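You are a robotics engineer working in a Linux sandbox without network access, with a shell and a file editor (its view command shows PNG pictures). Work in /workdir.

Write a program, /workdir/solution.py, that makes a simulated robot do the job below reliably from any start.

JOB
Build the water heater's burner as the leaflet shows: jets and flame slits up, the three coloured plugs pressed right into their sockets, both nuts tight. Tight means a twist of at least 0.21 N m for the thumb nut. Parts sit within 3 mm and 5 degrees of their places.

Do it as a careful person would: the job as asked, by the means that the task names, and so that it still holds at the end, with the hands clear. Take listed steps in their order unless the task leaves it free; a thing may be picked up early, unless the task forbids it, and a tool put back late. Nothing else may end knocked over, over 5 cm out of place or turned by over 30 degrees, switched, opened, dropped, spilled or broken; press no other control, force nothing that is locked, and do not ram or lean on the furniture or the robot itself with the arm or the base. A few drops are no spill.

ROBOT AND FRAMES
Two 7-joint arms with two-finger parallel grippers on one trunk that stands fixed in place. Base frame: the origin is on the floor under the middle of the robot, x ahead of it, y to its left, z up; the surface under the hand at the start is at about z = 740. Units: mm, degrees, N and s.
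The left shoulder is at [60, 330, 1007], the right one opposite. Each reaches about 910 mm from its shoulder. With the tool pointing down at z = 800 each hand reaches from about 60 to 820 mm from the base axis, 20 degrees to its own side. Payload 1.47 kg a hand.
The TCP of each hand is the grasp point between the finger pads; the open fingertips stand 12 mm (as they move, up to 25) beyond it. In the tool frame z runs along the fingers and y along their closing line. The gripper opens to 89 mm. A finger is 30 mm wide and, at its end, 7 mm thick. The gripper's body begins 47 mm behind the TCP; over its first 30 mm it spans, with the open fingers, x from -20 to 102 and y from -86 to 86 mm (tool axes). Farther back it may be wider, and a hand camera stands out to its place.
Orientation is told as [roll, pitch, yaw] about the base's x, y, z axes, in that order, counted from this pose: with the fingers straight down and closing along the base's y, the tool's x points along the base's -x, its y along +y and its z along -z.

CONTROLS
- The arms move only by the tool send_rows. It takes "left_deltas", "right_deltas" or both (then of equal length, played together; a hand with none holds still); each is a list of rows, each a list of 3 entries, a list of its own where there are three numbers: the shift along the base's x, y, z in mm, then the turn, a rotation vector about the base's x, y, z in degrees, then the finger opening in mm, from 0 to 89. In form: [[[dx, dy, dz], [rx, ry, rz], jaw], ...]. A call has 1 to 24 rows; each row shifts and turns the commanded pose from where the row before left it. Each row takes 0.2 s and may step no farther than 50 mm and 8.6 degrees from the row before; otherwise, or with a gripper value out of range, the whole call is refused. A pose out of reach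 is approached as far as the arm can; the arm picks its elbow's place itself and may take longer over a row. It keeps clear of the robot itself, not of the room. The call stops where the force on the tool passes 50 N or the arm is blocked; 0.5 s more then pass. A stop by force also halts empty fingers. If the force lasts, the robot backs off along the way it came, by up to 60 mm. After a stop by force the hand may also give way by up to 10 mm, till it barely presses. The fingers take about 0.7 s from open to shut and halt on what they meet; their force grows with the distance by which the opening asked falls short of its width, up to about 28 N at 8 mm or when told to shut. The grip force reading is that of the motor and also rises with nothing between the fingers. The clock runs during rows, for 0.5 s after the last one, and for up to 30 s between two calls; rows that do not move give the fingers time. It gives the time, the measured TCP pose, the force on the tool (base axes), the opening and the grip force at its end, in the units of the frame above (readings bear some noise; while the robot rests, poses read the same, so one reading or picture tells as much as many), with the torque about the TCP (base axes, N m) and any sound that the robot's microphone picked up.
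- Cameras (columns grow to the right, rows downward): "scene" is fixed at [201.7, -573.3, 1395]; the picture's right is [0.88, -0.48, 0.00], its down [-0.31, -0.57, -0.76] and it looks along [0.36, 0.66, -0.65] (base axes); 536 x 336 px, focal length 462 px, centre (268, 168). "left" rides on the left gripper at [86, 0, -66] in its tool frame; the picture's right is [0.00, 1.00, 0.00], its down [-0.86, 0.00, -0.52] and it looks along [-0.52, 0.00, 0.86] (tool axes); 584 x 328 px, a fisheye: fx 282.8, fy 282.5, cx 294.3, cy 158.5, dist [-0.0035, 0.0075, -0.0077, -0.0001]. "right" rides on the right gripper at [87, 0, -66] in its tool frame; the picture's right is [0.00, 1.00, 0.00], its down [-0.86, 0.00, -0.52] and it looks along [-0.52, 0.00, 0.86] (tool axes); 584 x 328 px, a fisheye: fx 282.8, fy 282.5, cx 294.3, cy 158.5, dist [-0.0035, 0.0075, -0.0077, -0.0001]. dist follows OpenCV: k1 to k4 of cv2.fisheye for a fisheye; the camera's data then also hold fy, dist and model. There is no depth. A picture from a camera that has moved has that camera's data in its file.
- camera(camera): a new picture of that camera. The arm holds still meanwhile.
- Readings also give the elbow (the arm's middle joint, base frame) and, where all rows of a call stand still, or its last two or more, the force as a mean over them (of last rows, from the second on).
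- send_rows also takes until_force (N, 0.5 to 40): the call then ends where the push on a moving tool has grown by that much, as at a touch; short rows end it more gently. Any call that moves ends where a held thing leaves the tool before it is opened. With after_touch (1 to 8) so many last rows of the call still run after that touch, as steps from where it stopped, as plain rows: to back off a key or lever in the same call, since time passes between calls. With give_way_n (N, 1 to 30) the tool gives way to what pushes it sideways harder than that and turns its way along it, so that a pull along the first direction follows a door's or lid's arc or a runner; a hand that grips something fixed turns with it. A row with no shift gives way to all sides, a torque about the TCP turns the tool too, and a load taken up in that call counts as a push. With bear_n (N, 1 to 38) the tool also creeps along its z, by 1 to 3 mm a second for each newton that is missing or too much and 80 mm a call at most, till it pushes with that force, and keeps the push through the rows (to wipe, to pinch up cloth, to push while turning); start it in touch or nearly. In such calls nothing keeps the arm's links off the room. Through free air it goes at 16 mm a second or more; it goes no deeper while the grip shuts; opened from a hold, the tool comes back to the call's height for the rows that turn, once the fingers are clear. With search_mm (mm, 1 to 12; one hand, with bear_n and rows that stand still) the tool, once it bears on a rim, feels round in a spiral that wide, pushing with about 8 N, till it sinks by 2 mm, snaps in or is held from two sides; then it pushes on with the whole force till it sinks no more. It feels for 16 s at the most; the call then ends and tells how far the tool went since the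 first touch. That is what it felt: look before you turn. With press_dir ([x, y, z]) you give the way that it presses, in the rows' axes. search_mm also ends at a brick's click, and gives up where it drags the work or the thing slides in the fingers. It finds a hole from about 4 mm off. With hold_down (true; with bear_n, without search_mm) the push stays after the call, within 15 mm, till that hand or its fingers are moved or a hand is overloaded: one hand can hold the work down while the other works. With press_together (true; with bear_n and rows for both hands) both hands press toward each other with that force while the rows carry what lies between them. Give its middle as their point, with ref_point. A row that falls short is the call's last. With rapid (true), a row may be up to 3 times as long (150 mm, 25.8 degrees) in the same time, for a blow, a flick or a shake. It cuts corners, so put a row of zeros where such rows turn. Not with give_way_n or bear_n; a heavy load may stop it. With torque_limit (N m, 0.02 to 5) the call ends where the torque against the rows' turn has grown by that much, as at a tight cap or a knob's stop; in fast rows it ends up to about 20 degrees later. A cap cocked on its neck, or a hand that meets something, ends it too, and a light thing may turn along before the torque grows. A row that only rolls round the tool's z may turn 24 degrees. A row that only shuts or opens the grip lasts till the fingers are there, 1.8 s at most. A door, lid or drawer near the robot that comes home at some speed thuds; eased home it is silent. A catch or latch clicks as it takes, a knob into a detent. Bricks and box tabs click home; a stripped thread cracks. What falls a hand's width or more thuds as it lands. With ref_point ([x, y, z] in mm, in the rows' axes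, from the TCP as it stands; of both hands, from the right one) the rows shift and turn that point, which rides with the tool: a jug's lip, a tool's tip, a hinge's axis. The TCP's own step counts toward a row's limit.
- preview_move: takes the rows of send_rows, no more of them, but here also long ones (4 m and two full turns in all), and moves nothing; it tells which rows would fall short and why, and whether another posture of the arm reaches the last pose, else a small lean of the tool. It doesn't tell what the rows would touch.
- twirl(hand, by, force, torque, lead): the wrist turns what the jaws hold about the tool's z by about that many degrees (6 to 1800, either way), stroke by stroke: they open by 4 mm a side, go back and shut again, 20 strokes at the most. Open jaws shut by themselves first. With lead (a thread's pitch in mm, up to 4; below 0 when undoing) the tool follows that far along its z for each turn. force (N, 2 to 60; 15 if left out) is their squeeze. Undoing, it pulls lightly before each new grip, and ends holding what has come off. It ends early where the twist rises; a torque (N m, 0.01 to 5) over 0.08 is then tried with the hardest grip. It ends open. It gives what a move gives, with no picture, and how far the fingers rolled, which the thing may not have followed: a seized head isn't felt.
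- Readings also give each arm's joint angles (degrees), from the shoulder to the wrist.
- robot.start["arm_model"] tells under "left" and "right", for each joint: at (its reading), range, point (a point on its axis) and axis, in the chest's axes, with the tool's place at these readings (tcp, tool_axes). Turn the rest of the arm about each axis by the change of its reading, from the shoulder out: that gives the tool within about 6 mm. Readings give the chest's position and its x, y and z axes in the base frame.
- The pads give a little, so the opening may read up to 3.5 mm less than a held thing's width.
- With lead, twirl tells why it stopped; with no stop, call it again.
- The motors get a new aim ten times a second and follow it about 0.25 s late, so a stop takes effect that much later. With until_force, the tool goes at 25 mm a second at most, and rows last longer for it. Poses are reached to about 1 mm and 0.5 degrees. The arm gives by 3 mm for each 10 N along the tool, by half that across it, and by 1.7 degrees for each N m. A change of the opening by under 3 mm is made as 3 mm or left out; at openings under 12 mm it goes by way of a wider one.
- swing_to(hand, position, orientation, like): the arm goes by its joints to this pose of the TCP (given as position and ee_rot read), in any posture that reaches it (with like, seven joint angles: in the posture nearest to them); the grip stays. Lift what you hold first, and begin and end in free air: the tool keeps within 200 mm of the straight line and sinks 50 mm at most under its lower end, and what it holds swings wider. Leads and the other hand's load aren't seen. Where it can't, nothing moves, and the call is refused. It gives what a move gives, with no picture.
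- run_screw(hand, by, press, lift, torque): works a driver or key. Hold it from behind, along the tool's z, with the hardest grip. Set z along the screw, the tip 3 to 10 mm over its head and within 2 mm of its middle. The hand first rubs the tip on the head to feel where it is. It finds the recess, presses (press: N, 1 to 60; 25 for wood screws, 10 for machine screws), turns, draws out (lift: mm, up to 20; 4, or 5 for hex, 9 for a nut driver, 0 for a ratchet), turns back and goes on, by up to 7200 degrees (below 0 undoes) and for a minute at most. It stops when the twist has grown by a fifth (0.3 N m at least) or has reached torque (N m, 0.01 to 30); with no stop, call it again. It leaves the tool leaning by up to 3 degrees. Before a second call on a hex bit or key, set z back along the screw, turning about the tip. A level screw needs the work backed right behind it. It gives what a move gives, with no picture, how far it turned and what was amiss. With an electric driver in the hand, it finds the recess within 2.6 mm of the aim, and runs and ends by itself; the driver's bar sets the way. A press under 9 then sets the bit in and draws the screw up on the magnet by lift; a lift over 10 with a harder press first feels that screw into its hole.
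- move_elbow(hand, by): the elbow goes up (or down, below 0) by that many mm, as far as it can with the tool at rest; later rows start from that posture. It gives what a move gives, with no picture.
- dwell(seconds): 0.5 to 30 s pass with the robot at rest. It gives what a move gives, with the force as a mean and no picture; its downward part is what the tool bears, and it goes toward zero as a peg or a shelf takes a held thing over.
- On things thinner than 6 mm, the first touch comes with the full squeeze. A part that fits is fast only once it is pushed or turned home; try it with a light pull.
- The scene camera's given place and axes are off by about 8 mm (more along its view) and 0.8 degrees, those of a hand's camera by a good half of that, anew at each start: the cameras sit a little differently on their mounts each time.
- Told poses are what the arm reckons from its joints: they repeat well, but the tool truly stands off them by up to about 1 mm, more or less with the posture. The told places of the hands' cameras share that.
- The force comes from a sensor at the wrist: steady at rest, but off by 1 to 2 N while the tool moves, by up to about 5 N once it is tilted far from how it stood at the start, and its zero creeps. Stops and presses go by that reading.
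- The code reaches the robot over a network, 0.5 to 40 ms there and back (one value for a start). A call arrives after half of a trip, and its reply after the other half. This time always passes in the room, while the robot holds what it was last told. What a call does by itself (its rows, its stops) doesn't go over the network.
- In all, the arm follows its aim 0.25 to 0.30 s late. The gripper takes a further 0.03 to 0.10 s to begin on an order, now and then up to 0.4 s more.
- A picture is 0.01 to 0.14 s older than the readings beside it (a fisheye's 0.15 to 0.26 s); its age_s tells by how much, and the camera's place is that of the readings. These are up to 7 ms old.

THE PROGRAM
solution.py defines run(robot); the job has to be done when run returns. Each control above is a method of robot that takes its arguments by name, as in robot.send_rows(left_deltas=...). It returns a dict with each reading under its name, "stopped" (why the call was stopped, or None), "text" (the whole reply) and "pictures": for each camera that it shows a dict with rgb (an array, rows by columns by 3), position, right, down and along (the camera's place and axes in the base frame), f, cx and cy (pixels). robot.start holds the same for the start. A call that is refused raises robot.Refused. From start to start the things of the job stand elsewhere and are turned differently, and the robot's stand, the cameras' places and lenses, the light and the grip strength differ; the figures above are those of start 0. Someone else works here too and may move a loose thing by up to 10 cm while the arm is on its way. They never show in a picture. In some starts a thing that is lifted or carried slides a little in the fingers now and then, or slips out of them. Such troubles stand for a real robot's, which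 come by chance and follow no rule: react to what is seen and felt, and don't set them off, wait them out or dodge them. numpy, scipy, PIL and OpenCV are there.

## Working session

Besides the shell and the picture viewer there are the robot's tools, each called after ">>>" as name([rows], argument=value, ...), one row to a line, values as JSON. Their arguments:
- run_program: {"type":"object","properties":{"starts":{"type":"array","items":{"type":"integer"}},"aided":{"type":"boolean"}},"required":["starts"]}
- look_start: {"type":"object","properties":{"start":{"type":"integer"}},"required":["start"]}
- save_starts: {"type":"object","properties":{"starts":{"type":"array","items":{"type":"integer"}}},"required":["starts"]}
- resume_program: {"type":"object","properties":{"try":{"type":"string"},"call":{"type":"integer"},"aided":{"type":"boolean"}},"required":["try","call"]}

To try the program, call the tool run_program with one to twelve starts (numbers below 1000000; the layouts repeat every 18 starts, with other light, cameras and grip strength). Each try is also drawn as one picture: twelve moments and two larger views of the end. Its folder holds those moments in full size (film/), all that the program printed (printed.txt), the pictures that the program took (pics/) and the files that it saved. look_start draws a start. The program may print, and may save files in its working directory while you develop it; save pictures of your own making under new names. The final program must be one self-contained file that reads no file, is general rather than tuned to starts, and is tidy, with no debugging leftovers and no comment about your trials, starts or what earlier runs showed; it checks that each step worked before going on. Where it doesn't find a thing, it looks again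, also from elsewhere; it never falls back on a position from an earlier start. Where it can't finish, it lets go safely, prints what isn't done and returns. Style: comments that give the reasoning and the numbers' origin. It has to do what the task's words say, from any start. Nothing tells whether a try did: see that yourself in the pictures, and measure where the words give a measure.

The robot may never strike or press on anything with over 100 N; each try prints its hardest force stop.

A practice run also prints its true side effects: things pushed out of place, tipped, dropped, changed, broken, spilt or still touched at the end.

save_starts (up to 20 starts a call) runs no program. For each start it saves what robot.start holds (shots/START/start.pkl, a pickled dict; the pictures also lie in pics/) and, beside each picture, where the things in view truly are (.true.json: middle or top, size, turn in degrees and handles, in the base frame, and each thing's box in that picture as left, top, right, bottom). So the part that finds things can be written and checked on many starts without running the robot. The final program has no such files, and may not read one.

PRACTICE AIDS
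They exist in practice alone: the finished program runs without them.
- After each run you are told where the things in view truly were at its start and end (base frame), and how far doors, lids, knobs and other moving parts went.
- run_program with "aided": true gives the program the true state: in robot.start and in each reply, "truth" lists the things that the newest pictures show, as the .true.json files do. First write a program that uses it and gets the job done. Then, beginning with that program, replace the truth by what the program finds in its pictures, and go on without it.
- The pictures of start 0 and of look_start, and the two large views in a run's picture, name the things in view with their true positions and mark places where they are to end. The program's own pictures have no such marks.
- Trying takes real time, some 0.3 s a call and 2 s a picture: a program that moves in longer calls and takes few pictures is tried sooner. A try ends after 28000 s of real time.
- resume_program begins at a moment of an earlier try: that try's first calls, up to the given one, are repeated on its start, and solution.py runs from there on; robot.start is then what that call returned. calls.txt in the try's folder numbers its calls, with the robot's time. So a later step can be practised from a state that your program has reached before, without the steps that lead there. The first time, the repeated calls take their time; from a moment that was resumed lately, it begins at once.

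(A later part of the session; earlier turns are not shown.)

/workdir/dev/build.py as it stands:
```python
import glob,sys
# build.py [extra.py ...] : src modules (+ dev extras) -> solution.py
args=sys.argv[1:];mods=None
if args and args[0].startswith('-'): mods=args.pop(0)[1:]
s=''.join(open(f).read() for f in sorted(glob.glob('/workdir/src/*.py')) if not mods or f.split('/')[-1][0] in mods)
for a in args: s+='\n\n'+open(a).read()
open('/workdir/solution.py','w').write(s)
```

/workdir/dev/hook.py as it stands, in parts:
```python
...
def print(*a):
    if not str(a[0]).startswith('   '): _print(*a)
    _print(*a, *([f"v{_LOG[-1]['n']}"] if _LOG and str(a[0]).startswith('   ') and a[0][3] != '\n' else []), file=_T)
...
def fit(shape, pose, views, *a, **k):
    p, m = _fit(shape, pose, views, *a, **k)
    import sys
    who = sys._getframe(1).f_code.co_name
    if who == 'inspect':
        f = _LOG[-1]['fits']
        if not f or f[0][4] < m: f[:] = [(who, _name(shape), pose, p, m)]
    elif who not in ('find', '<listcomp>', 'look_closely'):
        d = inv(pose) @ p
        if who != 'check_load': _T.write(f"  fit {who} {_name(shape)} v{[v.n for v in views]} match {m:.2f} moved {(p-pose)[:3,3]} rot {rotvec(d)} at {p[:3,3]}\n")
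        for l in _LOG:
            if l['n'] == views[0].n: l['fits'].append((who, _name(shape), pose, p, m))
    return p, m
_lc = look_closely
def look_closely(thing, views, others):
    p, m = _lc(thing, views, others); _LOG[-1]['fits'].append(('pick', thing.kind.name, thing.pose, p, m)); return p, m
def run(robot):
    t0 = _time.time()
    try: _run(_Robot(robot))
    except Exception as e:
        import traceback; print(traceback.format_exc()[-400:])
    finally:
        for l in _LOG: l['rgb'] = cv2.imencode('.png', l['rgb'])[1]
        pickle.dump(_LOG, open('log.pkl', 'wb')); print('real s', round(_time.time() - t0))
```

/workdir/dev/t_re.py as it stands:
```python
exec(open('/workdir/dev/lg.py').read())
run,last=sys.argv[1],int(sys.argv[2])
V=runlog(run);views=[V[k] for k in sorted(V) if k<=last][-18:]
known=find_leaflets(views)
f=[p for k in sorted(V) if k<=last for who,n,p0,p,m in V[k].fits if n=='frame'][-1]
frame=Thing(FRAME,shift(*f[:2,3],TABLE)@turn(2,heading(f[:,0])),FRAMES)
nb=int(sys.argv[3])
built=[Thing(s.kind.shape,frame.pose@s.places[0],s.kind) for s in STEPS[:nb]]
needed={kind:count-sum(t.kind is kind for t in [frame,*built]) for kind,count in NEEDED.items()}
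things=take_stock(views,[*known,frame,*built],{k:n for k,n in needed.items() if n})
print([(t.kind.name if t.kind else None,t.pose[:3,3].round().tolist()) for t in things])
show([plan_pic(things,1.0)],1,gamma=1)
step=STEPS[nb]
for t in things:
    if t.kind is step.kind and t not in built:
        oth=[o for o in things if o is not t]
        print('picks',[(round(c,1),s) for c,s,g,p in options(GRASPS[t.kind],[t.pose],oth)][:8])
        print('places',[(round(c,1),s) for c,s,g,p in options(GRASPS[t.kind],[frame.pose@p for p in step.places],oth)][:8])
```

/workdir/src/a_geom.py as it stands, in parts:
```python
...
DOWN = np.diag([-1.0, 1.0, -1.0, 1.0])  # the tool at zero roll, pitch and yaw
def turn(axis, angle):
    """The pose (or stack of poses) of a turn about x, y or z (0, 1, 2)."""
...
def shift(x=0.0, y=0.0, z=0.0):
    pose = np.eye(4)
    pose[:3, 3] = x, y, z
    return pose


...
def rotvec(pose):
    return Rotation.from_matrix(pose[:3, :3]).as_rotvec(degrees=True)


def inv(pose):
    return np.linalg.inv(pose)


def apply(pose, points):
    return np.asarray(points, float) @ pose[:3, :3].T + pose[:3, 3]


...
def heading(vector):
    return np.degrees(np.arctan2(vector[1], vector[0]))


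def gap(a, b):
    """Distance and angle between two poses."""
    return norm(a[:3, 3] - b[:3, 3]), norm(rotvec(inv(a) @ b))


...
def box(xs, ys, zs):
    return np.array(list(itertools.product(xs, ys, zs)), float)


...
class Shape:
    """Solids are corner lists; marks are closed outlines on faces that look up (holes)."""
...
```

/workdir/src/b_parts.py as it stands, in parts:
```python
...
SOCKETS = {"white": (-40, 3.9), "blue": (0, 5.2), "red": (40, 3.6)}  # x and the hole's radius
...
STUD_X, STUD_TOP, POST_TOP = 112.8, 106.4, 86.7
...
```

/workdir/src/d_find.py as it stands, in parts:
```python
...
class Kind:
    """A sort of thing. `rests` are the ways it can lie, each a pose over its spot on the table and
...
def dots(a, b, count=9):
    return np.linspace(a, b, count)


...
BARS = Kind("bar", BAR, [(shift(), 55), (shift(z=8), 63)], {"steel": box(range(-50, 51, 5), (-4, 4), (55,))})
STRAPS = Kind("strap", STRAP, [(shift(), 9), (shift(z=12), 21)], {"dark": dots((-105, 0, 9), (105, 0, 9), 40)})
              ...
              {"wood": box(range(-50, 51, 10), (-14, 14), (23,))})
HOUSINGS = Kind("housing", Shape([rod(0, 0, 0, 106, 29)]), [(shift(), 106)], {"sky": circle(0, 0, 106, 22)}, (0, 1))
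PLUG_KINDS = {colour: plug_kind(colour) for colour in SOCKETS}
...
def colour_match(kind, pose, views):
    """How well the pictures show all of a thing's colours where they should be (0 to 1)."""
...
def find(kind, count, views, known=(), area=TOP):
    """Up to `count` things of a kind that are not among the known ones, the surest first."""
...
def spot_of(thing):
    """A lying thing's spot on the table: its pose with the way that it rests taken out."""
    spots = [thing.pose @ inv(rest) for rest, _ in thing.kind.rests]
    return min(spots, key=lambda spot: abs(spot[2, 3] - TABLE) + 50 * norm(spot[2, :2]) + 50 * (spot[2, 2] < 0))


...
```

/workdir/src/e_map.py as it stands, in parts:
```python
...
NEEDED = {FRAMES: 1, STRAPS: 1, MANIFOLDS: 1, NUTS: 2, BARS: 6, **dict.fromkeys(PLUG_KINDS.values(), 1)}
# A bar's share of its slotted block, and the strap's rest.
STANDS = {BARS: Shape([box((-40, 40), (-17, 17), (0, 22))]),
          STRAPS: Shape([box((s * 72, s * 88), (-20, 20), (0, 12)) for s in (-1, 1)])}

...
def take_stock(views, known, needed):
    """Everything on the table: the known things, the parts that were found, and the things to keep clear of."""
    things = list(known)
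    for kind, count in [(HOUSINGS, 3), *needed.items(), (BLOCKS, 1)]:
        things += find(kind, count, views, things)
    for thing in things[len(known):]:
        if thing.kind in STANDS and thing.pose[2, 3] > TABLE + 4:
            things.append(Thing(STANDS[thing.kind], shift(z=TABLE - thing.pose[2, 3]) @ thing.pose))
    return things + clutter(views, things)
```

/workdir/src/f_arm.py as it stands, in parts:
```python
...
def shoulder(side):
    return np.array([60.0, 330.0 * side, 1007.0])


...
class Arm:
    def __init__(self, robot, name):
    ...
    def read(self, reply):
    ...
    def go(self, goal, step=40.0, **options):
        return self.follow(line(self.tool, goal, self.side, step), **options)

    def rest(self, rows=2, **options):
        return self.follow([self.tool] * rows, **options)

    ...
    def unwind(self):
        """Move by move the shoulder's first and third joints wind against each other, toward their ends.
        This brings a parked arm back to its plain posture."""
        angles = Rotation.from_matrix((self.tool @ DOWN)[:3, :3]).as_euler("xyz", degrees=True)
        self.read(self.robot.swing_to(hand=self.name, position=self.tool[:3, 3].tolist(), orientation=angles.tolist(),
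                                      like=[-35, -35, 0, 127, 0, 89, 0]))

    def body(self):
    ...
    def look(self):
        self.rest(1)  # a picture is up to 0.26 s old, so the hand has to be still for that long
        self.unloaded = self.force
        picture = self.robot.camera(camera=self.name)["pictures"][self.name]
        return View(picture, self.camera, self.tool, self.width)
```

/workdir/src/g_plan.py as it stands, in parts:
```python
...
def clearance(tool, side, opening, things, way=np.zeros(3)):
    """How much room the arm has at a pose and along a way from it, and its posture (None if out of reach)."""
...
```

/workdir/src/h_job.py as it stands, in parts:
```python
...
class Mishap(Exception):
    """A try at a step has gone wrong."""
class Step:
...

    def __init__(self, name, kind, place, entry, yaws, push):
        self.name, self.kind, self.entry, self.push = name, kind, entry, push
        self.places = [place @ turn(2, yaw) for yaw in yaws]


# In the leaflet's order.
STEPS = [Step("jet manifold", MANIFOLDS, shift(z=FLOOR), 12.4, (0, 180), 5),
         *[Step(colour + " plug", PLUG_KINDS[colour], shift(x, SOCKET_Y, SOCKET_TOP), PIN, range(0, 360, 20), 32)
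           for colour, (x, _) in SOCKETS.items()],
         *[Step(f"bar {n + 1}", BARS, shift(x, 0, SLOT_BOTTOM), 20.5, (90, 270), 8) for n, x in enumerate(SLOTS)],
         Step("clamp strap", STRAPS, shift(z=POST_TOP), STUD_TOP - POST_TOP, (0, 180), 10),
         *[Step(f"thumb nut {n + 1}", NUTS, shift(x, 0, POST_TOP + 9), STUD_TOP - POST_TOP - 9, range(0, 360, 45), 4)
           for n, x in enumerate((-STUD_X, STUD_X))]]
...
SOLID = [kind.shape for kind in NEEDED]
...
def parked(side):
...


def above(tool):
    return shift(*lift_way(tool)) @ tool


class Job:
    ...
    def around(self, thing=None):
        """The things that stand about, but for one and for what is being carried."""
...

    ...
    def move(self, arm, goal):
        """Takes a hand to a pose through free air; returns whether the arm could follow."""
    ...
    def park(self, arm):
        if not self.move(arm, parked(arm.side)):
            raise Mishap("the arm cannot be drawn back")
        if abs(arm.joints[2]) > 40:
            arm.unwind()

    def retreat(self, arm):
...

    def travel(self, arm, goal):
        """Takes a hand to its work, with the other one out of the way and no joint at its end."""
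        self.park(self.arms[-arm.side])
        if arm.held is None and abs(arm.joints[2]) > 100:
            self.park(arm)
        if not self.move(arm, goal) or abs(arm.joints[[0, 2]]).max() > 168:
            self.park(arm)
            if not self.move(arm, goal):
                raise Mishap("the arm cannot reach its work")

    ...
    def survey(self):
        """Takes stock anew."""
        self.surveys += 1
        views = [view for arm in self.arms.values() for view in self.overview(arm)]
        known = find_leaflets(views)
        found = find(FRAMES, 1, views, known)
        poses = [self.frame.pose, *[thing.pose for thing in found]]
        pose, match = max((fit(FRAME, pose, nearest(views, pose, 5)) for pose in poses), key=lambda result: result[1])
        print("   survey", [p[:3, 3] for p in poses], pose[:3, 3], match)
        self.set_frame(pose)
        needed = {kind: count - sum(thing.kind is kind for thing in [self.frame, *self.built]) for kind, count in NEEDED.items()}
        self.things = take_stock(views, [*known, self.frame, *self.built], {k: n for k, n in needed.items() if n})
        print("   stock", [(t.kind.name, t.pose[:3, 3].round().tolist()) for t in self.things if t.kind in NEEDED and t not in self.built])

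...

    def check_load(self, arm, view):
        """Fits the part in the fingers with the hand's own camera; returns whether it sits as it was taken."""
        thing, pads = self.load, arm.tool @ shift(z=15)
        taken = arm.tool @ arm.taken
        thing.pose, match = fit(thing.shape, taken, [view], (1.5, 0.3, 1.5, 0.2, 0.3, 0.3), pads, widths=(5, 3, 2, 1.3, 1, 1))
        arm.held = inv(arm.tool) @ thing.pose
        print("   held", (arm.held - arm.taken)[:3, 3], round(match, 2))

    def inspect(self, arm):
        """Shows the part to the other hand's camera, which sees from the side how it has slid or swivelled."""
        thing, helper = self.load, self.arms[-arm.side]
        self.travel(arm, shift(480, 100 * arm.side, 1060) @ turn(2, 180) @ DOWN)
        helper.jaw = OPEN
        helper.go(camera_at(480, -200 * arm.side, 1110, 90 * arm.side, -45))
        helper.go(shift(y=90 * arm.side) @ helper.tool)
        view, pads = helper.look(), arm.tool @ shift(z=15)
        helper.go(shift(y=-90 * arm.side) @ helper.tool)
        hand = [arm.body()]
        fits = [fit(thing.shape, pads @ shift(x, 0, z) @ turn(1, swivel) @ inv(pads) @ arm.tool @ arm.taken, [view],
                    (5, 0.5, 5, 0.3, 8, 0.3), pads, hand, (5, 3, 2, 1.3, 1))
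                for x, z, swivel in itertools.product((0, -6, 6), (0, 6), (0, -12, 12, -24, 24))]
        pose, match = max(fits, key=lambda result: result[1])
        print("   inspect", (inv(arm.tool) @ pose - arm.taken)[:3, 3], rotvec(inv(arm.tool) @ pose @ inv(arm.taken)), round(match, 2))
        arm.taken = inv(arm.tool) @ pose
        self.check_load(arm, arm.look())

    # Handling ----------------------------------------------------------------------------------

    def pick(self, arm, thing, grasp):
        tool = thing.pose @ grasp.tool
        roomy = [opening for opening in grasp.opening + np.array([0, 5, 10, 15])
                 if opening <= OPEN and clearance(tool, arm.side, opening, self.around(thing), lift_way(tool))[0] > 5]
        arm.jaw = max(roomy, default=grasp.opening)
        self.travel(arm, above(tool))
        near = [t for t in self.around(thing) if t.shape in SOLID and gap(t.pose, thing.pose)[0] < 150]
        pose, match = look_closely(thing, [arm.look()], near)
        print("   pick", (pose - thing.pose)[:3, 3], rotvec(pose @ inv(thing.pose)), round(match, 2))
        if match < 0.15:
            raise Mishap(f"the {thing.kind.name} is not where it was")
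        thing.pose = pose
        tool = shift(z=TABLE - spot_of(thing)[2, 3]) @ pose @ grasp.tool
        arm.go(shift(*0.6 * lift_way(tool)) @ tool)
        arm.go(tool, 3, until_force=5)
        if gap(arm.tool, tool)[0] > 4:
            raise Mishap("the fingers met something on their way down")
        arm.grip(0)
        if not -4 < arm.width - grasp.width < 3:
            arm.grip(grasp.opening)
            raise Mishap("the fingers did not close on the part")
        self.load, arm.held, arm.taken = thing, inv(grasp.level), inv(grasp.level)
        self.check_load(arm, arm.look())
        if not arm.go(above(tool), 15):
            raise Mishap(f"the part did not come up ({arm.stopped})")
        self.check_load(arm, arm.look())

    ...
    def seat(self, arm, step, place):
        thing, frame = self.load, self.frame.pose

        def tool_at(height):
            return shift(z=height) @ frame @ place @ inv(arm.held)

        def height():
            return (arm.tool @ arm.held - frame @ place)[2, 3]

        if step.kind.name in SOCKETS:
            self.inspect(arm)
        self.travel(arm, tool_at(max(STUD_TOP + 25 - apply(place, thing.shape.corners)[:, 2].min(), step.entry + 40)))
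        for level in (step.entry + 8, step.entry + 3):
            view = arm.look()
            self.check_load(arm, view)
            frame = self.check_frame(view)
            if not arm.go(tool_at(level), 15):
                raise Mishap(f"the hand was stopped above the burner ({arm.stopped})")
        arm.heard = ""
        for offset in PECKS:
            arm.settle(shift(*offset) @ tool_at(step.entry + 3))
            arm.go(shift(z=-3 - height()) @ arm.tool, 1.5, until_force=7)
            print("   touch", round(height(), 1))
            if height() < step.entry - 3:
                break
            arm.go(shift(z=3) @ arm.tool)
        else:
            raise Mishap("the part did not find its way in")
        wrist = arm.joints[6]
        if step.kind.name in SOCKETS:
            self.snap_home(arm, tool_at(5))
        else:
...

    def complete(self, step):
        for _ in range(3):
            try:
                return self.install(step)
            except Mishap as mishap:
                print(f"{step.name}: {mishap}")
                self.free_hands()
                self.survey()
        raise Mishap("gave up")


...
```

```bash
cd /workdir && python3 - <<'E'
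d=open('src/d_find.py').read()
d=d.replace('''HOUSINGS = Kind(''','''RACKS = Kind("rack", Shape([box((-48, 48), (-40, 40), (0, 8))] + [box(xs, (-40, 40), (8, 22)) for xs in (
    (-48, -41), (-27, -7), (7, 27), (41, 48))]), [(shift(), 22)], {"wood": box((-17, 17), range(-35, 36, 7), (22,))})
RESTS = Kind("rest", Shape([box((-72, 72), (-8, 8), (0, 3))] + [box((s * 72, s * 88), (-20, 20), (0, 12)) for s in (-1, 1)]),
             [(shift(), 7)], {"wood": np.r_[dots((-65, 0, 3), (65, 0, 3)), box((-80, 80), (-15, 0, 15), (12,))]})
HOUSINGS = Kind(''')
a=d.index('def look_closely')
d=d[:a]+'''def look_closely(thing, views, others):
    """Fits a lying thing that may have rolled or tipped a little; returns its pose and the match."""
    spot = spot_of(thing)
    guesses = [spot @ shift(x, y) @ rest for rest, _ in thing.kind.rests for x in (0, -4, 4) for y in (0, -4, 4, -8, 8)]
    fits = [fit(thing.shape, guess, views, (3, 3, 0.7, 0, 0, 4), others=others, widths=(4, 2, 1.3, 1)) for guess in guesses]
    # Bare metal mirrors its surroundings, so colour only has a say.
    return max(((pose, match * (1 + colour_match(thing.kind, pose, views)) / 2) for pose, match in fits), key=lambda result: result[1])
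'''
open('src/d_find.py','w').write(d)

e=open('src/e_map.py').read()
e=e.replace('''# A bar's share of its slotted block, and the strap's rest.
STANDS = {BARS: Shape([box((-40, 40), (-17, 17), (0, 22))]),
          STRAPS: Shape([box((s * 72, s * 88), (-20, 20), (0, 12)) for s in (-1, 1)])}''','''# What a raised part hides of its stand: a bar's share of its rack, and the strap's rest.
STANDS = {BARS: Shape([box((-40, 40), (-17, 17), (0, 22))]), STRAPS: RESTS.shape}''')
e=e.replace('''    for thing in things[len(known):]:
        if thing.kind in STANDS''','''    parts = things[len(known):]
    for kind, count in ((RACKS, 2), (RESTS, 1)):
        things += find(kind, count, views, [t for t in things if t not in parts or t.kind not in STANDS])
    for thing in parts:
        if thing.kind in STANDS''')
open('src/e_map.py','w').write(e)

f=open('src/f_arm.py').read()
f=f.replace('''        angles = Rotation.from_matrix((self.tool @ DOWN)[:3, :3]).as_euler("xyz", degrees=True)
        self.read(self.robot.swing_to(hand=self.name, position=self.tool[:3, 3].tolist(), orientation=angles.tolist(),
                                      like=[-35, -35, 0, 127, 0, 89, 0]))
''','''        plain = [-self.side * heading(self.tool[:3, 3] - shoulder(self.side)), -35, 0, 127, 0, 89, 0]
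        if abs(self.joints - plain)[[0, 2]].max() > 30:
            angles = Rotation.from_matrix((self.tool @ DOWN)[:3, :3]).as_euler("xyz", degrees=True)
            self.read(self.robot.swing_to(hand=self.name, position=self.tool[:3, 3].tolist(),
                                          orientation=angles.tolist(), like=plain))
''')
open('src/f_arm.py','w').write(f)

h=open('src/h_job.py').read()
h=h.replace('''        if not self.move(arm, parked(arm.side)):
            raise Mishap("the arm cannot be drawn back")
        if abs(arm.joints[2]) > 40:
            arm.unwind()
''','''        """Draws an arm back and unwinds it; a loaded hand stays over the table."""
        loaded = shift(390, 220 * arm.side, 1010) @ turn(2, 180 - 20 * arm.side) @ DOWN
        if not self.move(arm, parked(arm.side) if arm.held is None else loaded):
            raise Mishap("the arm cannot be drawn back")
        arm.unwind()
''')
h=h.replace('''        if arm.held is None and abs(arm.joints[2]) > 100:
            self.park(arm)
        if not self.move(arm, goal) or abs(arm.joints[[0, 2]]).max() > 168:''','''        # Past 90 degrees the shoulder is about to turn over, and would soon meet its end.
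        if not self.move(arm, goal) or abs(arm.joints[[0, 2]]).max() > (90 if fresh else 165):''')
h=h.replace("def travel(self, arm, goal):","def travel(self, arm, goal, fresh=False):")
a=h.index('    def check_load');b=h.index('    # Handling')
h=h[:a]+'''    def check_load(self, arm, view):
        """Fits the part in the fingers with the hand's own camera. It may have slid down, and swivelled
        about the pads; a plug is tilted on its way, so for a plug "down" can be any way along the pads."""
        thing, taken = self.load, arm.tool @ arm.taken
        pads = shift(*apply(arm.tool, [0, 0, 15])) @ turn(2, heading(arm.tool[:3, 1]) - 90)
        pads = pads @ turn(0, np.degrees(np.arcsin(arm.tool[2, 1])))
        free = 3 if thing.kind.name in SOCKETS else 0.7
        pose, match = fit(thing.shape, taken, [view], (min(free, 1.5), 0.3, 1.5, 0.2, 0.5, 0.3), pads, widths=(4, 3, 2, 1.3, 1, 1))
        guesses = itertools.product((0, -5, 5) if free > 1 else (0,), (0, -4, -8), (0, -6, 6, -14, 14, -25, 25))
        slid, better = max((fit(thing.shape, pads @ shift(x, 0, z) @ turn(1, swivel) @ inv(pads) @ taken, [view],
                                (free, 0.3, 3, 0.2, 4, 0.3), pads, widths=(4, 2, 1.3, 1)) for x, z, swivel in guesses),
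                           key=lambda result: result[1])
        change = inv(pads) @ slid @ inv(taken) @ pads
        print("   held", (inv(pads) @ pose @ inv(taken) @ pads)[:3, 3], round(match, 2), change[:3, 3], round(rotvec(change)[1], 1), round(better, 2))
        if better > match + 0.15 and max(gap(change, shift())) > 2.5:
            print("   SLID", change[:3, 3], round(rotvec(change)[1], 1), round(match, 2), round(better, 2))
            pose, arm.taken = slid, inv(arm.tool) @ slid
        thing.pose, arm.held = pose, inv(arm.tool) @ pose

'''+h[b:]
h=h.replace('''        self.travel(arm, above(tool))
        near = [t for t in self.around(thing) if t.shape in SOLID and gap(t.pose, thing.pose)[0] < 150]
        pose, match = look_closely(thing, [arm.look()], near)
        print("   pick", (pose - thing.pose)[:3, 3], rotvec(pose @ inv(thing.pose)), round(match, 2))
        if match < 0.15:''','''        # The camera sees a grasp edge-on, so it also looks from one side.
        aside = max((shift(z=z) @ above(tool) @ shift(y=y) for z in (45, 20) for y in (55, -55)),
                    key=lambda pose: clearance(pose, arm.side, arm.jaw, self.around())[0])
        views = []
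        for pose in (aside, above(tool)):
            self.travel(arm, pose, pose is aside)
            views.append(arm.look())
        near = [t for t in self.around(thing) if t.shape in SOLID and gap(t.pose, thing.pose)[0] < 150]
        pose, match = look_closely(thing, views, near)
        last = fit(thing.shape, pose, views[-1:], (1, 1, 0, 0, 0, 0), others=near, widths=(1.3, 1))[1]
        print("   pick", (pose - thing.pose)[:3, 3], round(gap(pose, thing.pose)[1], 1), round(match, 2), round(last, 2))
        if match < 0.2:''')
h=h.replace('''        self.check_load(arm, arm.look())
        if not arm.go(above(tool), 15):''','''        if not arm.go(above(tool), 15):''')
h=h.replace('''        if step.kind.name in SOCKETS:
            self.inspect(arm)
''','')
h=h.replace("if height() < step.entry - 3:","if height() < step.inside:")
h=h.replace('''    def __init__(self, name, kind, place, entry, yaws, push):
        self.name, self.kind, self.entry, self.push = name, kind, entry, push''','''    def __init__(self, name, kind, place, entry, inside, yaws, push):
        self.name, self.kind, self.entry, self.inside, self.push = name, kind, entry, inside, push''')
h=h.replace("12.4, (0, 180), 5)","12.4, 7, (0, 180), 5)").replace("PIN, range(0, 360, 20), 32)","PIN, 10.3, range(0, 360, 20), 32)").replace("20.5, (90, 270), 8)","20.5, 12, (90, 270), 8)").replace("STUD_TOP - POST_TOP, (0, 180), 10)","STUD_TOP - POST_TOP, 11, (0, 180), 10)").replace("STUD_TOP - POST_TOP - 9, range(0, 360, 45), 4)","STUD_TOP - POST_TOP - 9, 9, range(0, 360, 45), 4)")
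h=h.replace('''                print(f"{step.name}: {mishap}")''','''                print(f"{step.name}: {mishap}"[:110])''')
h=h.replace('''[(t.kind.name, t.pose[:3, 3].round().tolist()) for t in self.things if t.kind in NEEDED and t not in self.built])''','''[(t.kind.name, t.pose[:3, 3].round().astype(int).tolist()) for t in self.things if t.kind is self.step.kind and t not in self.built])''')
h=h.replace('''    def complete(self, step):
''','''    def complete(self, step):
        self.step = step
''')
h=h.replace('''print("   survey", [p[:3, 3] for p in poses], pose[:3, 3], match)''','''print("   survey", len(poses), (pose - self.frame.pose)[:2, 3], round(match, 2))''')
open('src/h_job.py','w').write(h)
k=open('dev/hook.py').read()
k=k.replace("elif who not in ('find', '<listcomp>', 'look_closely'):","elif who not in ('find', '<listcomp>', '<genexpr>', 'look_closely', 'pick'):")
k=k.replace("print(traceback.format_exc()[-400:])","print(repr(e), [f'{f.name}:{f.lineno}' for f in traceback.extract_tb(e.__traceback__)][2:])")
open('dev/hook.py','w').write(k)
E
python3 dev/t_re.py 022_start1 776 9 | cut -c1-1500; python3 dev/t_re.py 022_start3 660 9 | tail -3| cut -c1-1200;python3 dev/t_re.py 022_start3 60 0 | tail -3| cut -c1-1200
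```

```text
[('leaflet', [895.0, -51.0, 740.0]), ('leaflet', [704.0, 476.0, 740.0]), ('leaflet', [899.0, -654.0, 740.0]), ('frame', [569.0, -57.0, 740.0]), ('manifold', [569.0, -57.0, 743.0]), ('white', [507.0, 6.0, 792.0]), ('blue', [494.0, -31.0, 792.0]), ('red', [481.0, -69.0, 792.0]), ('bar', [594.0, 14.0, 772.0]), ('bar', [584.0, -15.0, 772.0]), ('bar', [574.0, -43.0, 772.0]), ('bar', [564.0, -71.0, 772.0]), ('bar', [554.0, -100.0, 772.0]), ('housing', [603.0, -400.0, 740.0]), ('housing', [693.0, -401.0, 740.0]), ('housing', [783.0, -401.0, 740.0]), ('strap', [841.0, -51.0, 752.0]), ('nut', [657.0, 288.0, 740.0]), ('nut', [713.0, 58.0, 740.0]), ('bar', [633.0, -293.0, 748.0]), ('block', [748.0, -251.0, 740.0]), ('rack', [543.0, 179.0, 740.0]), ('rack', [633.0, -259.0, 740.0]), (None, [841.0, -51.0, 740.0]), (None, [633.0, -293.0, 740.0]), (None, [0.0, 0.0, 0.0])]
picks [(np.float64(0.7), -1), (np.float64(1.2), -1), (np.float64(1.2), -1), (np.float64(1.7), -1), (np.float64(1.7), -1), (np.float64(1.9), -1), (np.float64(2.2), -1), (np.float64(2.2), -1)]
places [(np.float64(4.7), -1), (np.float64(4.7), -1), (np.float64(4.7), -1), (np.float64(4.7), -1), (np.float64(4.7), 1), (np.float64(4.7), 1), (np.float64(5.2), -1), (np.float64(5.2), -1)]
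[('leaflet', [657.0, 576.0, 740.0]), ('leaflet', [841.0, 93.0, 740.0]), ('leaflet', [849.0, -567.0, 740.0]), ('frame', [500.0, 42.0, 740.0]), ('manifold', [500.0, 42.0, 743.0]), ('white', [470.0, -41.0, 792.0]), ('blue', [510.0, -36.0, 792.0]), ('red', [550.0, -31.0, 792.0]), ('bar', [425.0, 32.0, 772.0]), ('bar', [455.0, 36.0, 772.0]), ('bar', [485.0, 40.0, 772.0]), ('bar', [515.0, 44.0, 772.0]), ('bar', [544.0, 48.0, 772.0]), ('housing', [734.0, -300.0, 740.0]), ('housing', [554.0, -300.0, 740.0]), ('housing', [644.0, -300.0, 740.0]), ('strap', [787.0, 57.0, 752.0]), ('nut', [721.0, 206.0, 740.0]), ('nut', [796.0, 306.0, 740.0]), ('bar', [536.0, 297.0, 748.0]), ('block', [699.0, -150.0, 740.0]), ('rack', [535.0, -151.0, 740.0]), ('rack', [547.0, 264.0, 740.0]), (None, [787.0, 57.0, 740.0]), (None, [536.0, 297.0, 740.0]), (None, [0.0, 0.0, 0.0])]
picks [(np.float64(0.7), 1), (np.float64(1.2), 1), (np.float64(1.2), 1), (np.float64(1.7), 1), (np.float64(1.7), 1), (np.float64(1.9), 1), (np.float64(2.2), 1), (np.float64(2.2), 1)]
places [(np.float64(4.7), 1), (np.float64(4.7), 1), (np.float64(4.7), 1), (np.float64(4.7), 1), (np.float64(4.7), -1), (np.float64(4.7), -1), (np.float64(4.7), -1), (np.float64(4.7), -1)]Traceback (most recent call last):
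  File "/workdir/dev/t_re.py", line 5, in <module>
    f=[p for k in sorted(V) if k<=last for who,n,p0,p,m in V[k].fits if n=='frame'][-1]
      ~~~~~~~~~~~~~~~~~~~~~~~~~~~~~~~~~~~~~~~~~~~~~~~~~~~~~~~~~~~~~~~~~~~~~~~~~~~~~^^^^
IndexError: list index out of range
```

```bash
cd /workdir && python3 dev/build.py dev/hook.py
```

```text
(no output)
```

>>> run_program(starts=[4,5,6,7,8,9,10,11], aided=true)

```text
start 4: the program ran to its end; ended at 1261 s after 650 calls; force stops 0; side effects: none; picture: runs/023_start4/film.png
truly, at the start (base frame, mm): burner frame middle [517.0, -166.0, 794.0], turned 18.0 degrees; jet manifold middle [735.0, -141.0, 753.0], turned -94.0 degrees; burner bar middle [474.0, 86.0, 775.0], turned -115.0 degrees; burner bar middle [459.0, 55.0, 775.0], turned -115.0 degrees; burner bar middle [445.0, 24.0, 775.0], turned -115.0 degrees; burner bar middle [596.0, -372.0, 775.0], turned -90.0 degrees; burner bar middle [596.0, -406.0, 775.0], turned -90.0 degrees; burner bar middle [596.0, -440.0, 775.0], turned -90.0 degrees; clamp strap middle [807.0, -147.0, 756.0], turned -89.0 degrees; thumb nut middle [615.0, 86.0, 747.0], turned 53.0 degrees; thumb nut middle [702.0, 27.0, 747.0], turned 86.0 degrees; pilot nozzle middle [769.0, -309.0, 747.0], turned -8.0 degrees; spark plug middle [857.0, -390.0, 747.0], turned 146.0 degrees; flame probe middle [761.0, -379.0, 747.0], turned 106.0 degrees; slotted block middle [459.0, 55.0, 751.0], turned -115.0 degrees; vinegar bottle middle [498.0, 210.0, 793.0], turned -90.0 degrees
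truly, at the end (base frame, mm): burner frame middle [517.0, -165.0, 794.0], turned 18.0 degrees; jet manifold middle [512.0, -149.0, 757.0], turned -162.0 degrees; burner bar middle [497.0, -153.0, 799.0], turned -162.0 degrees; burner bar middle [469.0, -162.0, 799.0], turned -162.0 degrees; burner bar middle [440.0, -171.0, 799.0], turned -162.0 degrees; burner bar middle [526.0, -144.0, 799.0], turned 18.0 degrees; burner bar middle [554.0, -135.0, 799.0], turned 18.0 degrees; burner bar middle [583.0, -126.0, 799.0], turned 18.0 degrees; clamp strap middle [511.0, -148.0, 832.0], turned 17.0 degrees; thumb nut middle [619.0, -114.0, 843.0], turned 145.0 degrees; thumb nut middle [404.0, -183.0, 843.0], turned -58.0 degrees; pilot nozzle middle [535.0, -224.0, 807.0], turned -9.0 degrees; spark plug middle [497.0, -236.0, 807.0], turned 32.0 degrees; flame probe middle [573.0, -212.0, 807.0], turned -40.0 degrees; filter housing middle [553.0, -500.0, 793.0], turned 90.0 degrees; cruet stand middle [448.0, 375.0, 756.0], turned -90.0 degrees
thumb nut 2: the hand was stopped on its way (stopped in row 7 (right hand): the held thing left the tool; the
real s 1072

start 5: the program ran to its end; ended at 1180 s after 586 calls; force stops 0; side effects: none; picture: runs/023_start5/film.png
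truly, at the start (base frame, mm): burner frame middle [428.0, -113.0, 794.0], turned 22.0 degrees; jet manifold middle [679.0, -95.0, 753.0], turned -91.0 degrees; burner bar middle [444.0, 151.0, 775.0], turned -117.0 degrees; burner bar middle [429.0, 120.0, 775.0], turned -117.0 degrees; burner bar middle [413.0, 90.0, 775.0], turned -117.0 degrees; burner bar middle [437.0, -272.0, 775.0], turned -87.0 degrees; burner bar middle [438.0, -306.0, 775.0], turned -87.0 degrees; burner bar middle [440.0, -340.0, 775.0], turned -87.0 degrees; clamp strap middle [731.0, -173.0, 756.0], turned -90.0 degrees; thumb nut middle [688.0, 155.0, 747.0], turned 124.0 degrees; thumb nut middle [577.0, 83.0, 747.0], turned 162.0 degrees; pilot nozzle middle [609.0, -92.0, 747.0], turned 77.0 degrees; spark plug middle [641.0, -220.0, 747.0], turned 11.0 degrees; flame probe middle [631.0, -24.0, 747.0], turned 104.0 degrees; slotted block middle [429.0, 120.0, 751.0], turned -117.0 degrees; vinegar bottle middle [448.0, 260.0, 793.0], turned -90.0 degrees
truly, at the end (base frame, mm): burner frame middle [427.0, -112.0, 794.0], turned 22.0 degrees; jet manifold middle [421.0, -96.0, 757.0], turned 22.0 degrees; burner bar middle [406.0, -102.0, 799.0], turned -158.0 degrees; burner bar middle [379.0, -113.0, 799.0], turned -158.0 degrees; burner bar middle [351.0, -123.0, 799.0], turned -158.0 degrees; burner bar middle [434.0, -90.0, 799.0], turned 22.0 degrees; burner bar middle [462.0, -78.0, 799.0], turned 22.0 degrees; burner bar middle [490.0, -67.0, 799.0], turned 22.0 degrees; clamp strap middle [420.0, -96.0, 832.0], turned 22.0 degrees; thumb nut middle [525.0, -53.0, 843.0], turned -165.0 degrees; thumb nut middle [316.0, -138.0, 843.0], turned -27.0 degrees; pilot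 nozzle middle [450.0, -169.0, 807.0], turned -160.0 degrees; spark plug middle [413.0, -184.0, 807.0], turned -8.0 degrees; flame probe middle [487.0, -154.0, 807.0], turned -18.0 degrees; slotted block middle [429.0, 120.0, 751.0], turned -117.0 degrees; vinegar bottle middle [448.0, 260.0, 793.0], turned -90.0 degrees
Mishap('the arm cannot be drawn back') ['free_hands:1369', 'retreat:1110', 'park:1100']
real s 1018

start 6: the program ran to its end; ended at 1207 s after 628 calls; force stops 0; side effects: none; picture: runs/023_start6/film.png
truly, at the start (base frame, mm): burner frame middle [573.0, 56.0, 794.0], turned -89.0 degrees; jet manifold middle [686.0, 46.0, 753.0], turned -93.0 degrees; burner bar middle [521.0, 288.0, 775.0], turned -88.0 degrees; burner bar middle [523.0, 254.0, 775.0], turned -88.0 degrees; burner bar middle [524.0, 220.0, 775.0], turned -88.0 degrees; burner bar middle [481.0, -110.0, 775.0], turned -85.0 degrees; burner bar middle [484.0, -144.0, 775.0], turned -85.0 degrees; burner bar middle [487.0, -178.0, 775.0], turned -85.0 degrees; clamp strap middle [741.0, 105.0, 756.0], turned -88.0 degrees; thumb nut middle [709.0, 279.0, 747.0], turned -149.0 degrees; thumb nut middle [643.0, 263.0, 747.0], turned 37.0 degrees; pilot nozzle middle [797.0, -169.0, 747.0], turned 161.0 degrees; spark plug middle [716.0, -140.0, 747.0], turned -50.0 degrees; flame probe middle [596.0, -200.0, 747.0], turned -98.0 degrees; slotted block middle [484.0, -144.0, 751.0], turned -85.0 degrees; filter housing middle [503.0, -300.0, 793.0], turned 90.0 degrees
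truly, at the end (base frame, mm): burner frame middle [571.0, 54.0, 794.0], turned -89.0 degrees; jet manifold middle [589.0, 54.0, 757.0], turned 90.0 degrees; burner bar middle [589.0, -20.0, 799.0], turned -89.0 degrees; burner bar middle [589.0, 9.0, 799.0], turned -89.0 degrees; burner bar middle [588.0, 39.0, 799.0], turned -90.0 degrees; burner bar middle [587.0, 129.0, 799.0], turned 90.0 degrees; burner bar middle [588.0, 100.0, 799.0], turned 90.0 degrees; burner bar middle [588.0, 69.0, 799.0], turned -89.0 degrees; clamp strap middle [588.0, 54.0, 832.0], turned -89.0 degrees; thumb nut middle [589.0, -59.0, 843.0], turned 173.0 degrees; thumb nut middle [587.0, 167.0, 843.0], turned -81.0 degrees; pilot nozzle middle [509.0, 54.0, 807.0], turned 148.0 degrees; spark plug middle [509.0, 94.0, 807.0], turned 130.0 degrees; flame probe middle [510.0, 14.0, 807.0], turned -176.0 degrees; pepper pot middle [338.0, 415.0, 769.0], turned 90.0 degrees; cruet handle middle [543.0, 575.0, 826.0], turned 90.0 degrees
real s 1064

start 7: the program ran to its end; ended at 713 s after 444 calls; force stops 0; side effects: none; picture: runs/023_start7/film.png
truly, at the start (base frame, mm): burner frame middle [525.0, 51.0, 794.0], turned -85.0 degrees; jet manifold middle [657.0, 77.0, 753.0], turned -78.0 degrees; burner bar middle [521.0, 296.0, 775.0], turned -117.0 degrees; burner bar middle [506.0, 265.0, 775.0], turned -117.0 degrees; burner bar middle [490.0, 235.0, 775.0], turned -117.0 degrees; burner bar middle [480.0, -154.0, 775.0], turned -91.0 degrees; burner bar middle [479.0, -188.0, 775.0], turned -91.0 degrees; burner bar middle [479.0, -222.0, 775.0], turned -91.0 degrees; clamp strap middle [734.0, 54.0, 756.0], turned -89.0 degrees;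 thumb nut middle [730.0, 253.0, 747.0], turned 88.0 degrees; thumb nut middle [605.0, 255.0, 747.0], turned 87.0 degrees; pilot nozzle middle [731.0, -123.0, 747.0], turned -53.0 degrees; spark plug middle [748.0, -215.0, 747.0], turned -38.0 degrees; flame probe middle [625.0, -244.0, 747.0], turned 4.0 degrees; filter housing middle [503.0, -300.0, 793.0], turned 90.0 degrees; slotted block middle [479.0, -188.0, 751.0], turned -91.0 degrees
truly, at the end (base frame, mm): burner frame middle [525.0, 51.0, 794.0], turned -85.0 degrees; jet manifold middle [543.0, 53.0, 757.0], turned 95.0 degrees; burner bar middle [521.0, 296.0, 775.0], turned -117.0 degrees; burner bar middle [506.0, 265.0, 775.0], turned -117.0 degrees; burner bar middle [490.0, 235.0, 775.0], turned -117.0 degrees; burner bar middle [480.0, -154.0, 775.0], turned -91.0 degrees; burner bar middle [479.0, -188.0, 775.0], turned -91.0 degrees; burner bar middle [479.0, -222.0, 775.0], turned -91.0 degrees; clamp strap middle [734.0, 54.0, 756.0], turned -89.0 degrees; thumb nut middle [730.0, 253.0, 747.0], turned 88.0 degrees; thumb nut middle [605.0, 255.0, 747.0], turned 87.0 degrees; pilot nozzle middle [464.0, 46.0, 807.0], turned -139.0 degrees; spark plug middle [460.0, 86.0, 807.0], turned 119.0 degrees; flame probe middle [625.0, -250.0, 747.0], turned -82.0 degrees; pepper pot middle [338.0, 415.0, 769.0], turned 90.0 degrees; cruet handle middle [543.0, 575.0, 826.0], turned 90.0 degrees
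red plug: the fingers did not close on the part
red plug: the fingers did not close on the part
red plug: there is no way to take the part
Mishap('gave up') ['complete:1380']
real s 824

start 8: the program ran to its end; ended at 565 s after 320 calls; force stops 0; side effects: none; picture: runs/023_start8/film.png
truly, at the start (base frame, mm): burner frame middle [469.0, -94.0, 794.0], turned -173.0 degrees; jet manifold middle [644.0, -32.0, 753.0], turned -87.0 degrees; burner bar middle [465.0, 229.0, 775.0], turned -84.0 degrees; burner bar middle [469.0, 196.0, 775.0], turned -84.0 degrees; burner bar middle [472.0, 162.0, 775.0], turned -84.0 degrees; burner bar middle [547.0, -259.0, 775.0], turned -92.0 degrees; burner bar middle [546.0, -293.0, 775.0], turned -92.0 degrees; burner bar middle [545.0, -327.0, 775.0], turned -92.0 degrees; clamp strap middle [734.0, -39.0, 756.0], turned -94.0 degrees; thumb nut middle [674.0, 182.0, 747.0], turned -30.0 degrees; thumb nut middle [589.0, 109.0, 747.0], turned 90.0 degrees; pilot nozzle middle [464.0, -232.0, 747.0], turned -79.0 degrees; spark plug middle [676.0, -187.0, 747.0], turned -73.0 degrees; flame probe middle [721.0, -264.0, 747.0], turned 149.0 degrees; slotted block middle [469.0, 196.0, 751.0], turned -84.0 degrees; vinegar bottle middle [448.0, 310.0, 793.0], turned -90.0 degrees
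truly, at the end (base frame, mm): burner frame middle [469.0, -94.0, 794.0], turned -173.0 degrees; jet manifold middle [470.0, -112.0, 757.0], turned -173.0 degrees; burner bar middle [465.0, 229.0, 775.0], turned -84.0 degrees; burner bar middle [469.0, 196.0, 775.0], turned -84.0 degrees; burner bar middle [472.0, 162.0, 775.0], turned -84.0 degrees; burner bar middle [547.0, -259.0, 775.0], turned -92.0 degrees; burner bar middle [546.0, -293.0, 775.0], turned -92.0 degrees; burner bar middle [545.0, -327.0, 775.0], turned -92.0 degrees; clamp strap middle [734.0, -39.0, 756.0], turned -94.0 degrees; thumb nut middle [674.0, 182.0, 747.0], turned -30.0 degrees; thumb nut middle [589.0, 109.0, 747.0], turned 90.0 degrees; pilot nozzle middle [464.0, -232.0, 747.0], turned -79.0 degrees; spark plug middle [363.0, 123.0, 748.0], turned 29.0 degrees; flame probe middle [721.0, -264.0, 747.0], turned 149.0 degrees; cruet handle middle [543.0, 475.0, 826.0], turned 90.0 degrees; cruet stand middle [398.0, 475.0, 756.0], turned -90.0 degrees
white plug: the arm cannot reach its work
white plug: the arm cannot reach its work
white plug: the arm cannot reach its work
Mishap('gave up') ['complete:1380']
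real s 748

start 9: the program ran to its end; ended at 1360 s after 804 calls; force stops 0; side effects: none; picture: runs/023_start9/film.png
truly, at the start (base frame, mm): burner frame middle [605.0, -100.0, 794.0], turned -90.0 degrees; jet manifold middle [717.0, -104.0, 753.0], turned -91.0 degrees; burner bar middle [573.0, 171.0, 775.0], turned -116.0 degrees; burner bar middle [558.0, 141.0, 775.0], turned -116.0 degrees; burner bar middle [543.0, 111.0, 775.0], turned -116.0 degrees; burner bar middle [595.0, -318.0, 775.0], turned -97.0 degrees; burner bar middle [591.0, -351.0, 775.0], turned -97.0 degrees; burner bar middle [587.0, -385.0, 775.0], turned -97.0 degrees; clamp strap middle [782.0, -75.0, 756.0], turned -94.0 degrees; thumb nut middle [698.0, 120.0, 747.0], turned -55.0 degrees; thumb nut middle [664.0, 62.0, 747.0], turned -173.0 degrees; pilot nozzle middle [624.0, -257.0, 747.0], turned 175.0 degrees; spark plug middle [799.0, -251.0, 747.0], turned -55.0 degrees; flame probe middle [784.0, -354.0, 747.0], turned 177.0 degrees; cruet handle middle [593.0, 425.0, 826.0], turned 90.0 degrees; cruet stand middle [448.0, 425.0, 756.0], turned -90.0 degrees
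truly, at the end (base frame, mm): burner frame middle [605.0, -99.0, 794.0], turned -90.0 degrees; jet manifold middle [622.0, -99.0, 757.0], turned 90.0 degrees; burner bar middle [622.0, -84.0, 799.0], turned -90.0 degrees; burner bar middle [623.0, -54.0, 799.0], turned -90.0 degrees; burner bar middle [622.0, -24.0, 799.0], turned -90.0 degrees; burner bar middle [622.0, -114.0, 799.0], turned -90.0 degrees; burner bar middle [622.0, -145.0, 799.0], turned -90.0 degrees; burner bar middle [622.0, -174.0, 799.0], turned -90.0 degrees; clamp strap middle [622.0, -100.0, 832.0], turned -90.0 degrees; thumb nut middle [698.0, 120.0, 747.0], turned -55.0 degrees; thumb nut middle [623.0, 14.0, 843.0], turned 162.0 degrees; pilot nozzle middle [543.0, -99.0, 807.0], turned -70.0 degrees; spark plug middle [544.0, -59.0, 807.0], turned 115.0 degrees; flame probe middle [543.0, -139.0, 807.0], turned -46.0 degrees; slotted block middle [558.0, 141.0, 751.0], turned -116.0 degrees; vinegar bottle middle [498.0, 260.0, 793.0], turned -90.0 degrees
blue plug: the fingers did not close on the part
red plug: the red is not where it was
bar 3: there is no free way for the hand
thumb nut 2: the arm cannot be drawn back
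Mishap('the arm cannot be drawn back') ['complete:1378', 'free_hands:1369', 'retreat:1110', 'park:1100']
real s 1230

start 10: the program ran to its end; ended at 186 s after 101 calls; force stops 0; side effects: bn manifold is still touched; picture: runs/023_start10/film.png
truly, at the start (base frame, mm): burner frame middle [605.0, -50.0, 794.0], turned -90.0 degrees; jet manifold middle [744.0, -48.0, 753.0], turned -85.0 degrees; burner bar middle [540.0, 191.0, 775.0], turned -119.0 degrees; burner bar middle [523.0, 161.0, 775.0], turned -119.0 degrees; burner bar middle [507.0, 131.0, 775.0], turned -119.0 degrees; burner bar middle [573.0, -214.0, 775.0], turned -91.0 degrees; burner bar middle [573.0, -248.0, 775.0], turned -91.0 degrees; burner bar middle [572.0, -282.0, 775.0], turned -91.0 degrees; clamp strap middle [800.0, -26.0, 756.0], turned -91.0 degrees; thumb nut middle [755.0, 199.0, 747.0], turned 145.0 degrees; thumb nut middle [706.0, 126.0, 747.0], turned -127.0 degrees; pilot nozzle middle [485.0, -67.0, 747.0], turned 21.0 degrees; spark plug middle [662.0, -324.0, 747.0], turned -90.0 degrees; flame probe middle [610.0, -345.0, 747.0], turned 89.0 degrees; filter housing middle [553.0, -400.0, 793.0], turned 90.0 degrees; slotted block middle [573.0, -248.0, 751.0], turned -91.0 degrees
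truly, at the end (base frame, mm): burner frame middle [605.0, -50.0, 794.0], turned -90.0 degrees; jet manifold middle [746.0, -48.0, 853.0], turned -85.0 degrees; burner bar middle [540.0, 191.0, 775.0], turned -119.0 degrees; burner bar middle [523.0, 161.0, 775.0], turned -119.0 degrees; burner bar middle [507.0, 131.0, 775.0], turned -119.0 degrees; burner bar middle [573.0, -214.0, 775.0], turned -91.0 degrees; burner bar middle [573.0, -248.0, 775.0], turned -91.0 degrees; burner bar middle [572.0, -282.0, 775.0], turned -91.0 degrees; clamp strap middle [800.0, -26.0, 756.0], turned -91.0 degrees; thumb nut middle [755.0, 199.0, 747.0], turned 145.0 degrees; thumb nut middle [706.0, 126.0, 747.0], turned -127.0 degrees; pilot nozzle middle [485.0, -67.0, 747.0], turned 21.0 degrees; spark plug middle [662.0, -324.0, 747.0], turned -90.0 degrees; flame probe middle [610.0, -345.0, 747.0], turned 89.0 degrees; strap rest middle [800.0, -26.0, 746.0], turned -91.0 degrees; burner leaflet middle [944.0, -33.0, 873.0], turned -89.0 degrees
jet manifold: there is no free way for the hand
Mishap('there is no free way for the hand') ['complete:1378', 'free_hands:1368', 'put_aside:1270', 'lay_down:1255', 'travel:1116', 'move:1091']
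real s 310

start 11: the program ran to its end; ended at 556 s after 322 calls; force stops 0; side effects: none; picture: runs/023_start11/film.png
truly, at the start (base frame, mm): burner frame middle [456.0, -40.0, 794.0], turned -28.0 degrees; jet manifold middle [641.0, 19.0, 753.0], turned -88.0 degrees; burner bar middle [538.0, 186.0, 775.0], turned -90.0 degrees; burner bar middle [538.0, 152.0, 775.0], turned -90.0 degrees; burner bar middle [537.0, 118.0, 775.0], turned -90.0 degrees; burner bar middle [517.0, -217.0, 775.0], turned -63.0 degrees; burner bar middle [532.0, -247.0, 775.0], turned -63.0 degrees; burner bar middle [547.0, -277.0, 775.0], turned -63.0 degrees; clamp strap middle [741.0, -50.0, 756.0], turned -90.0 degrees; thumb nut middle [498.0, 243.0, 747.0], turned 126.0 degrees; thumb nut middle [566.0, 257.0, 747.0], turned 50.0 degrees; pilot nozzle middle [691.0, -130.0, 747.0], turned -43.0 degrees; spark plug middle [655.0, -175.0, 747.0], turned 137.0 degrees; flame probe middle [741.0, -254.0, 747.0], turned -67.0 degrees; vinegar bottle middle [448.0, 310.0, 793.0], turned -90.0 degrees; resin cartridge middle [503.0, -479.0, 787.0], turned 90.0 degrees
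truly, at the end (base frame, mm): burner frame middle [456.0, -40.0, 794.0], turned -28.0 degrees; jet manifold middle [464.0, -25.0, 757.0], turned -28.0 degrees; burner bar middle [538.0, 186.0, 775.0], turned -90.0 degrees; burner bar middle [538.0, 152.0, 775.0], turned -90.0 degrees; burner bar middle [537.0, 118.0, 775.0], turned -90.0 degrees; burner bar middle [517.0, -217.0, 775.0], turned -63.0 degrees; burner bar middle [532.0, -247.0, 775.0], turned -63.0 degrees; burner bar middle [547.0, -277.0, 775.0], turned -63.0 degrees; clamp strap middle [741.0, -50.0, 756.0], turned -90.0 degrees; thumb nut middle [498.0, 243.0, 747.0], turned 126.0 degrees; thumb nut middle [566.0, 257.0, 747.0], turned 50.0 degrees; pilot nozzle middle [691.0, -130.0, 747.0], turned -43.0 degrees; spark plug middle [390.0, 181.0, 747.0], turned 60.0 degrees; flame probe middle [741.0, -254.0, 747.0], turned -67.0 degrees; cruet handle middle [543.0, 475.0, 826.0], turned 90.0 degrees; cruet stand middle [398.0, 475.0, 756.0], turned -90.0 degrees
white plug: the arm cannot reach its work
white plug: the arm cannot reach its work
white plug: the arm cannot reach its work
Mishap('gave up') ['complete:1380']
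real s 762
```

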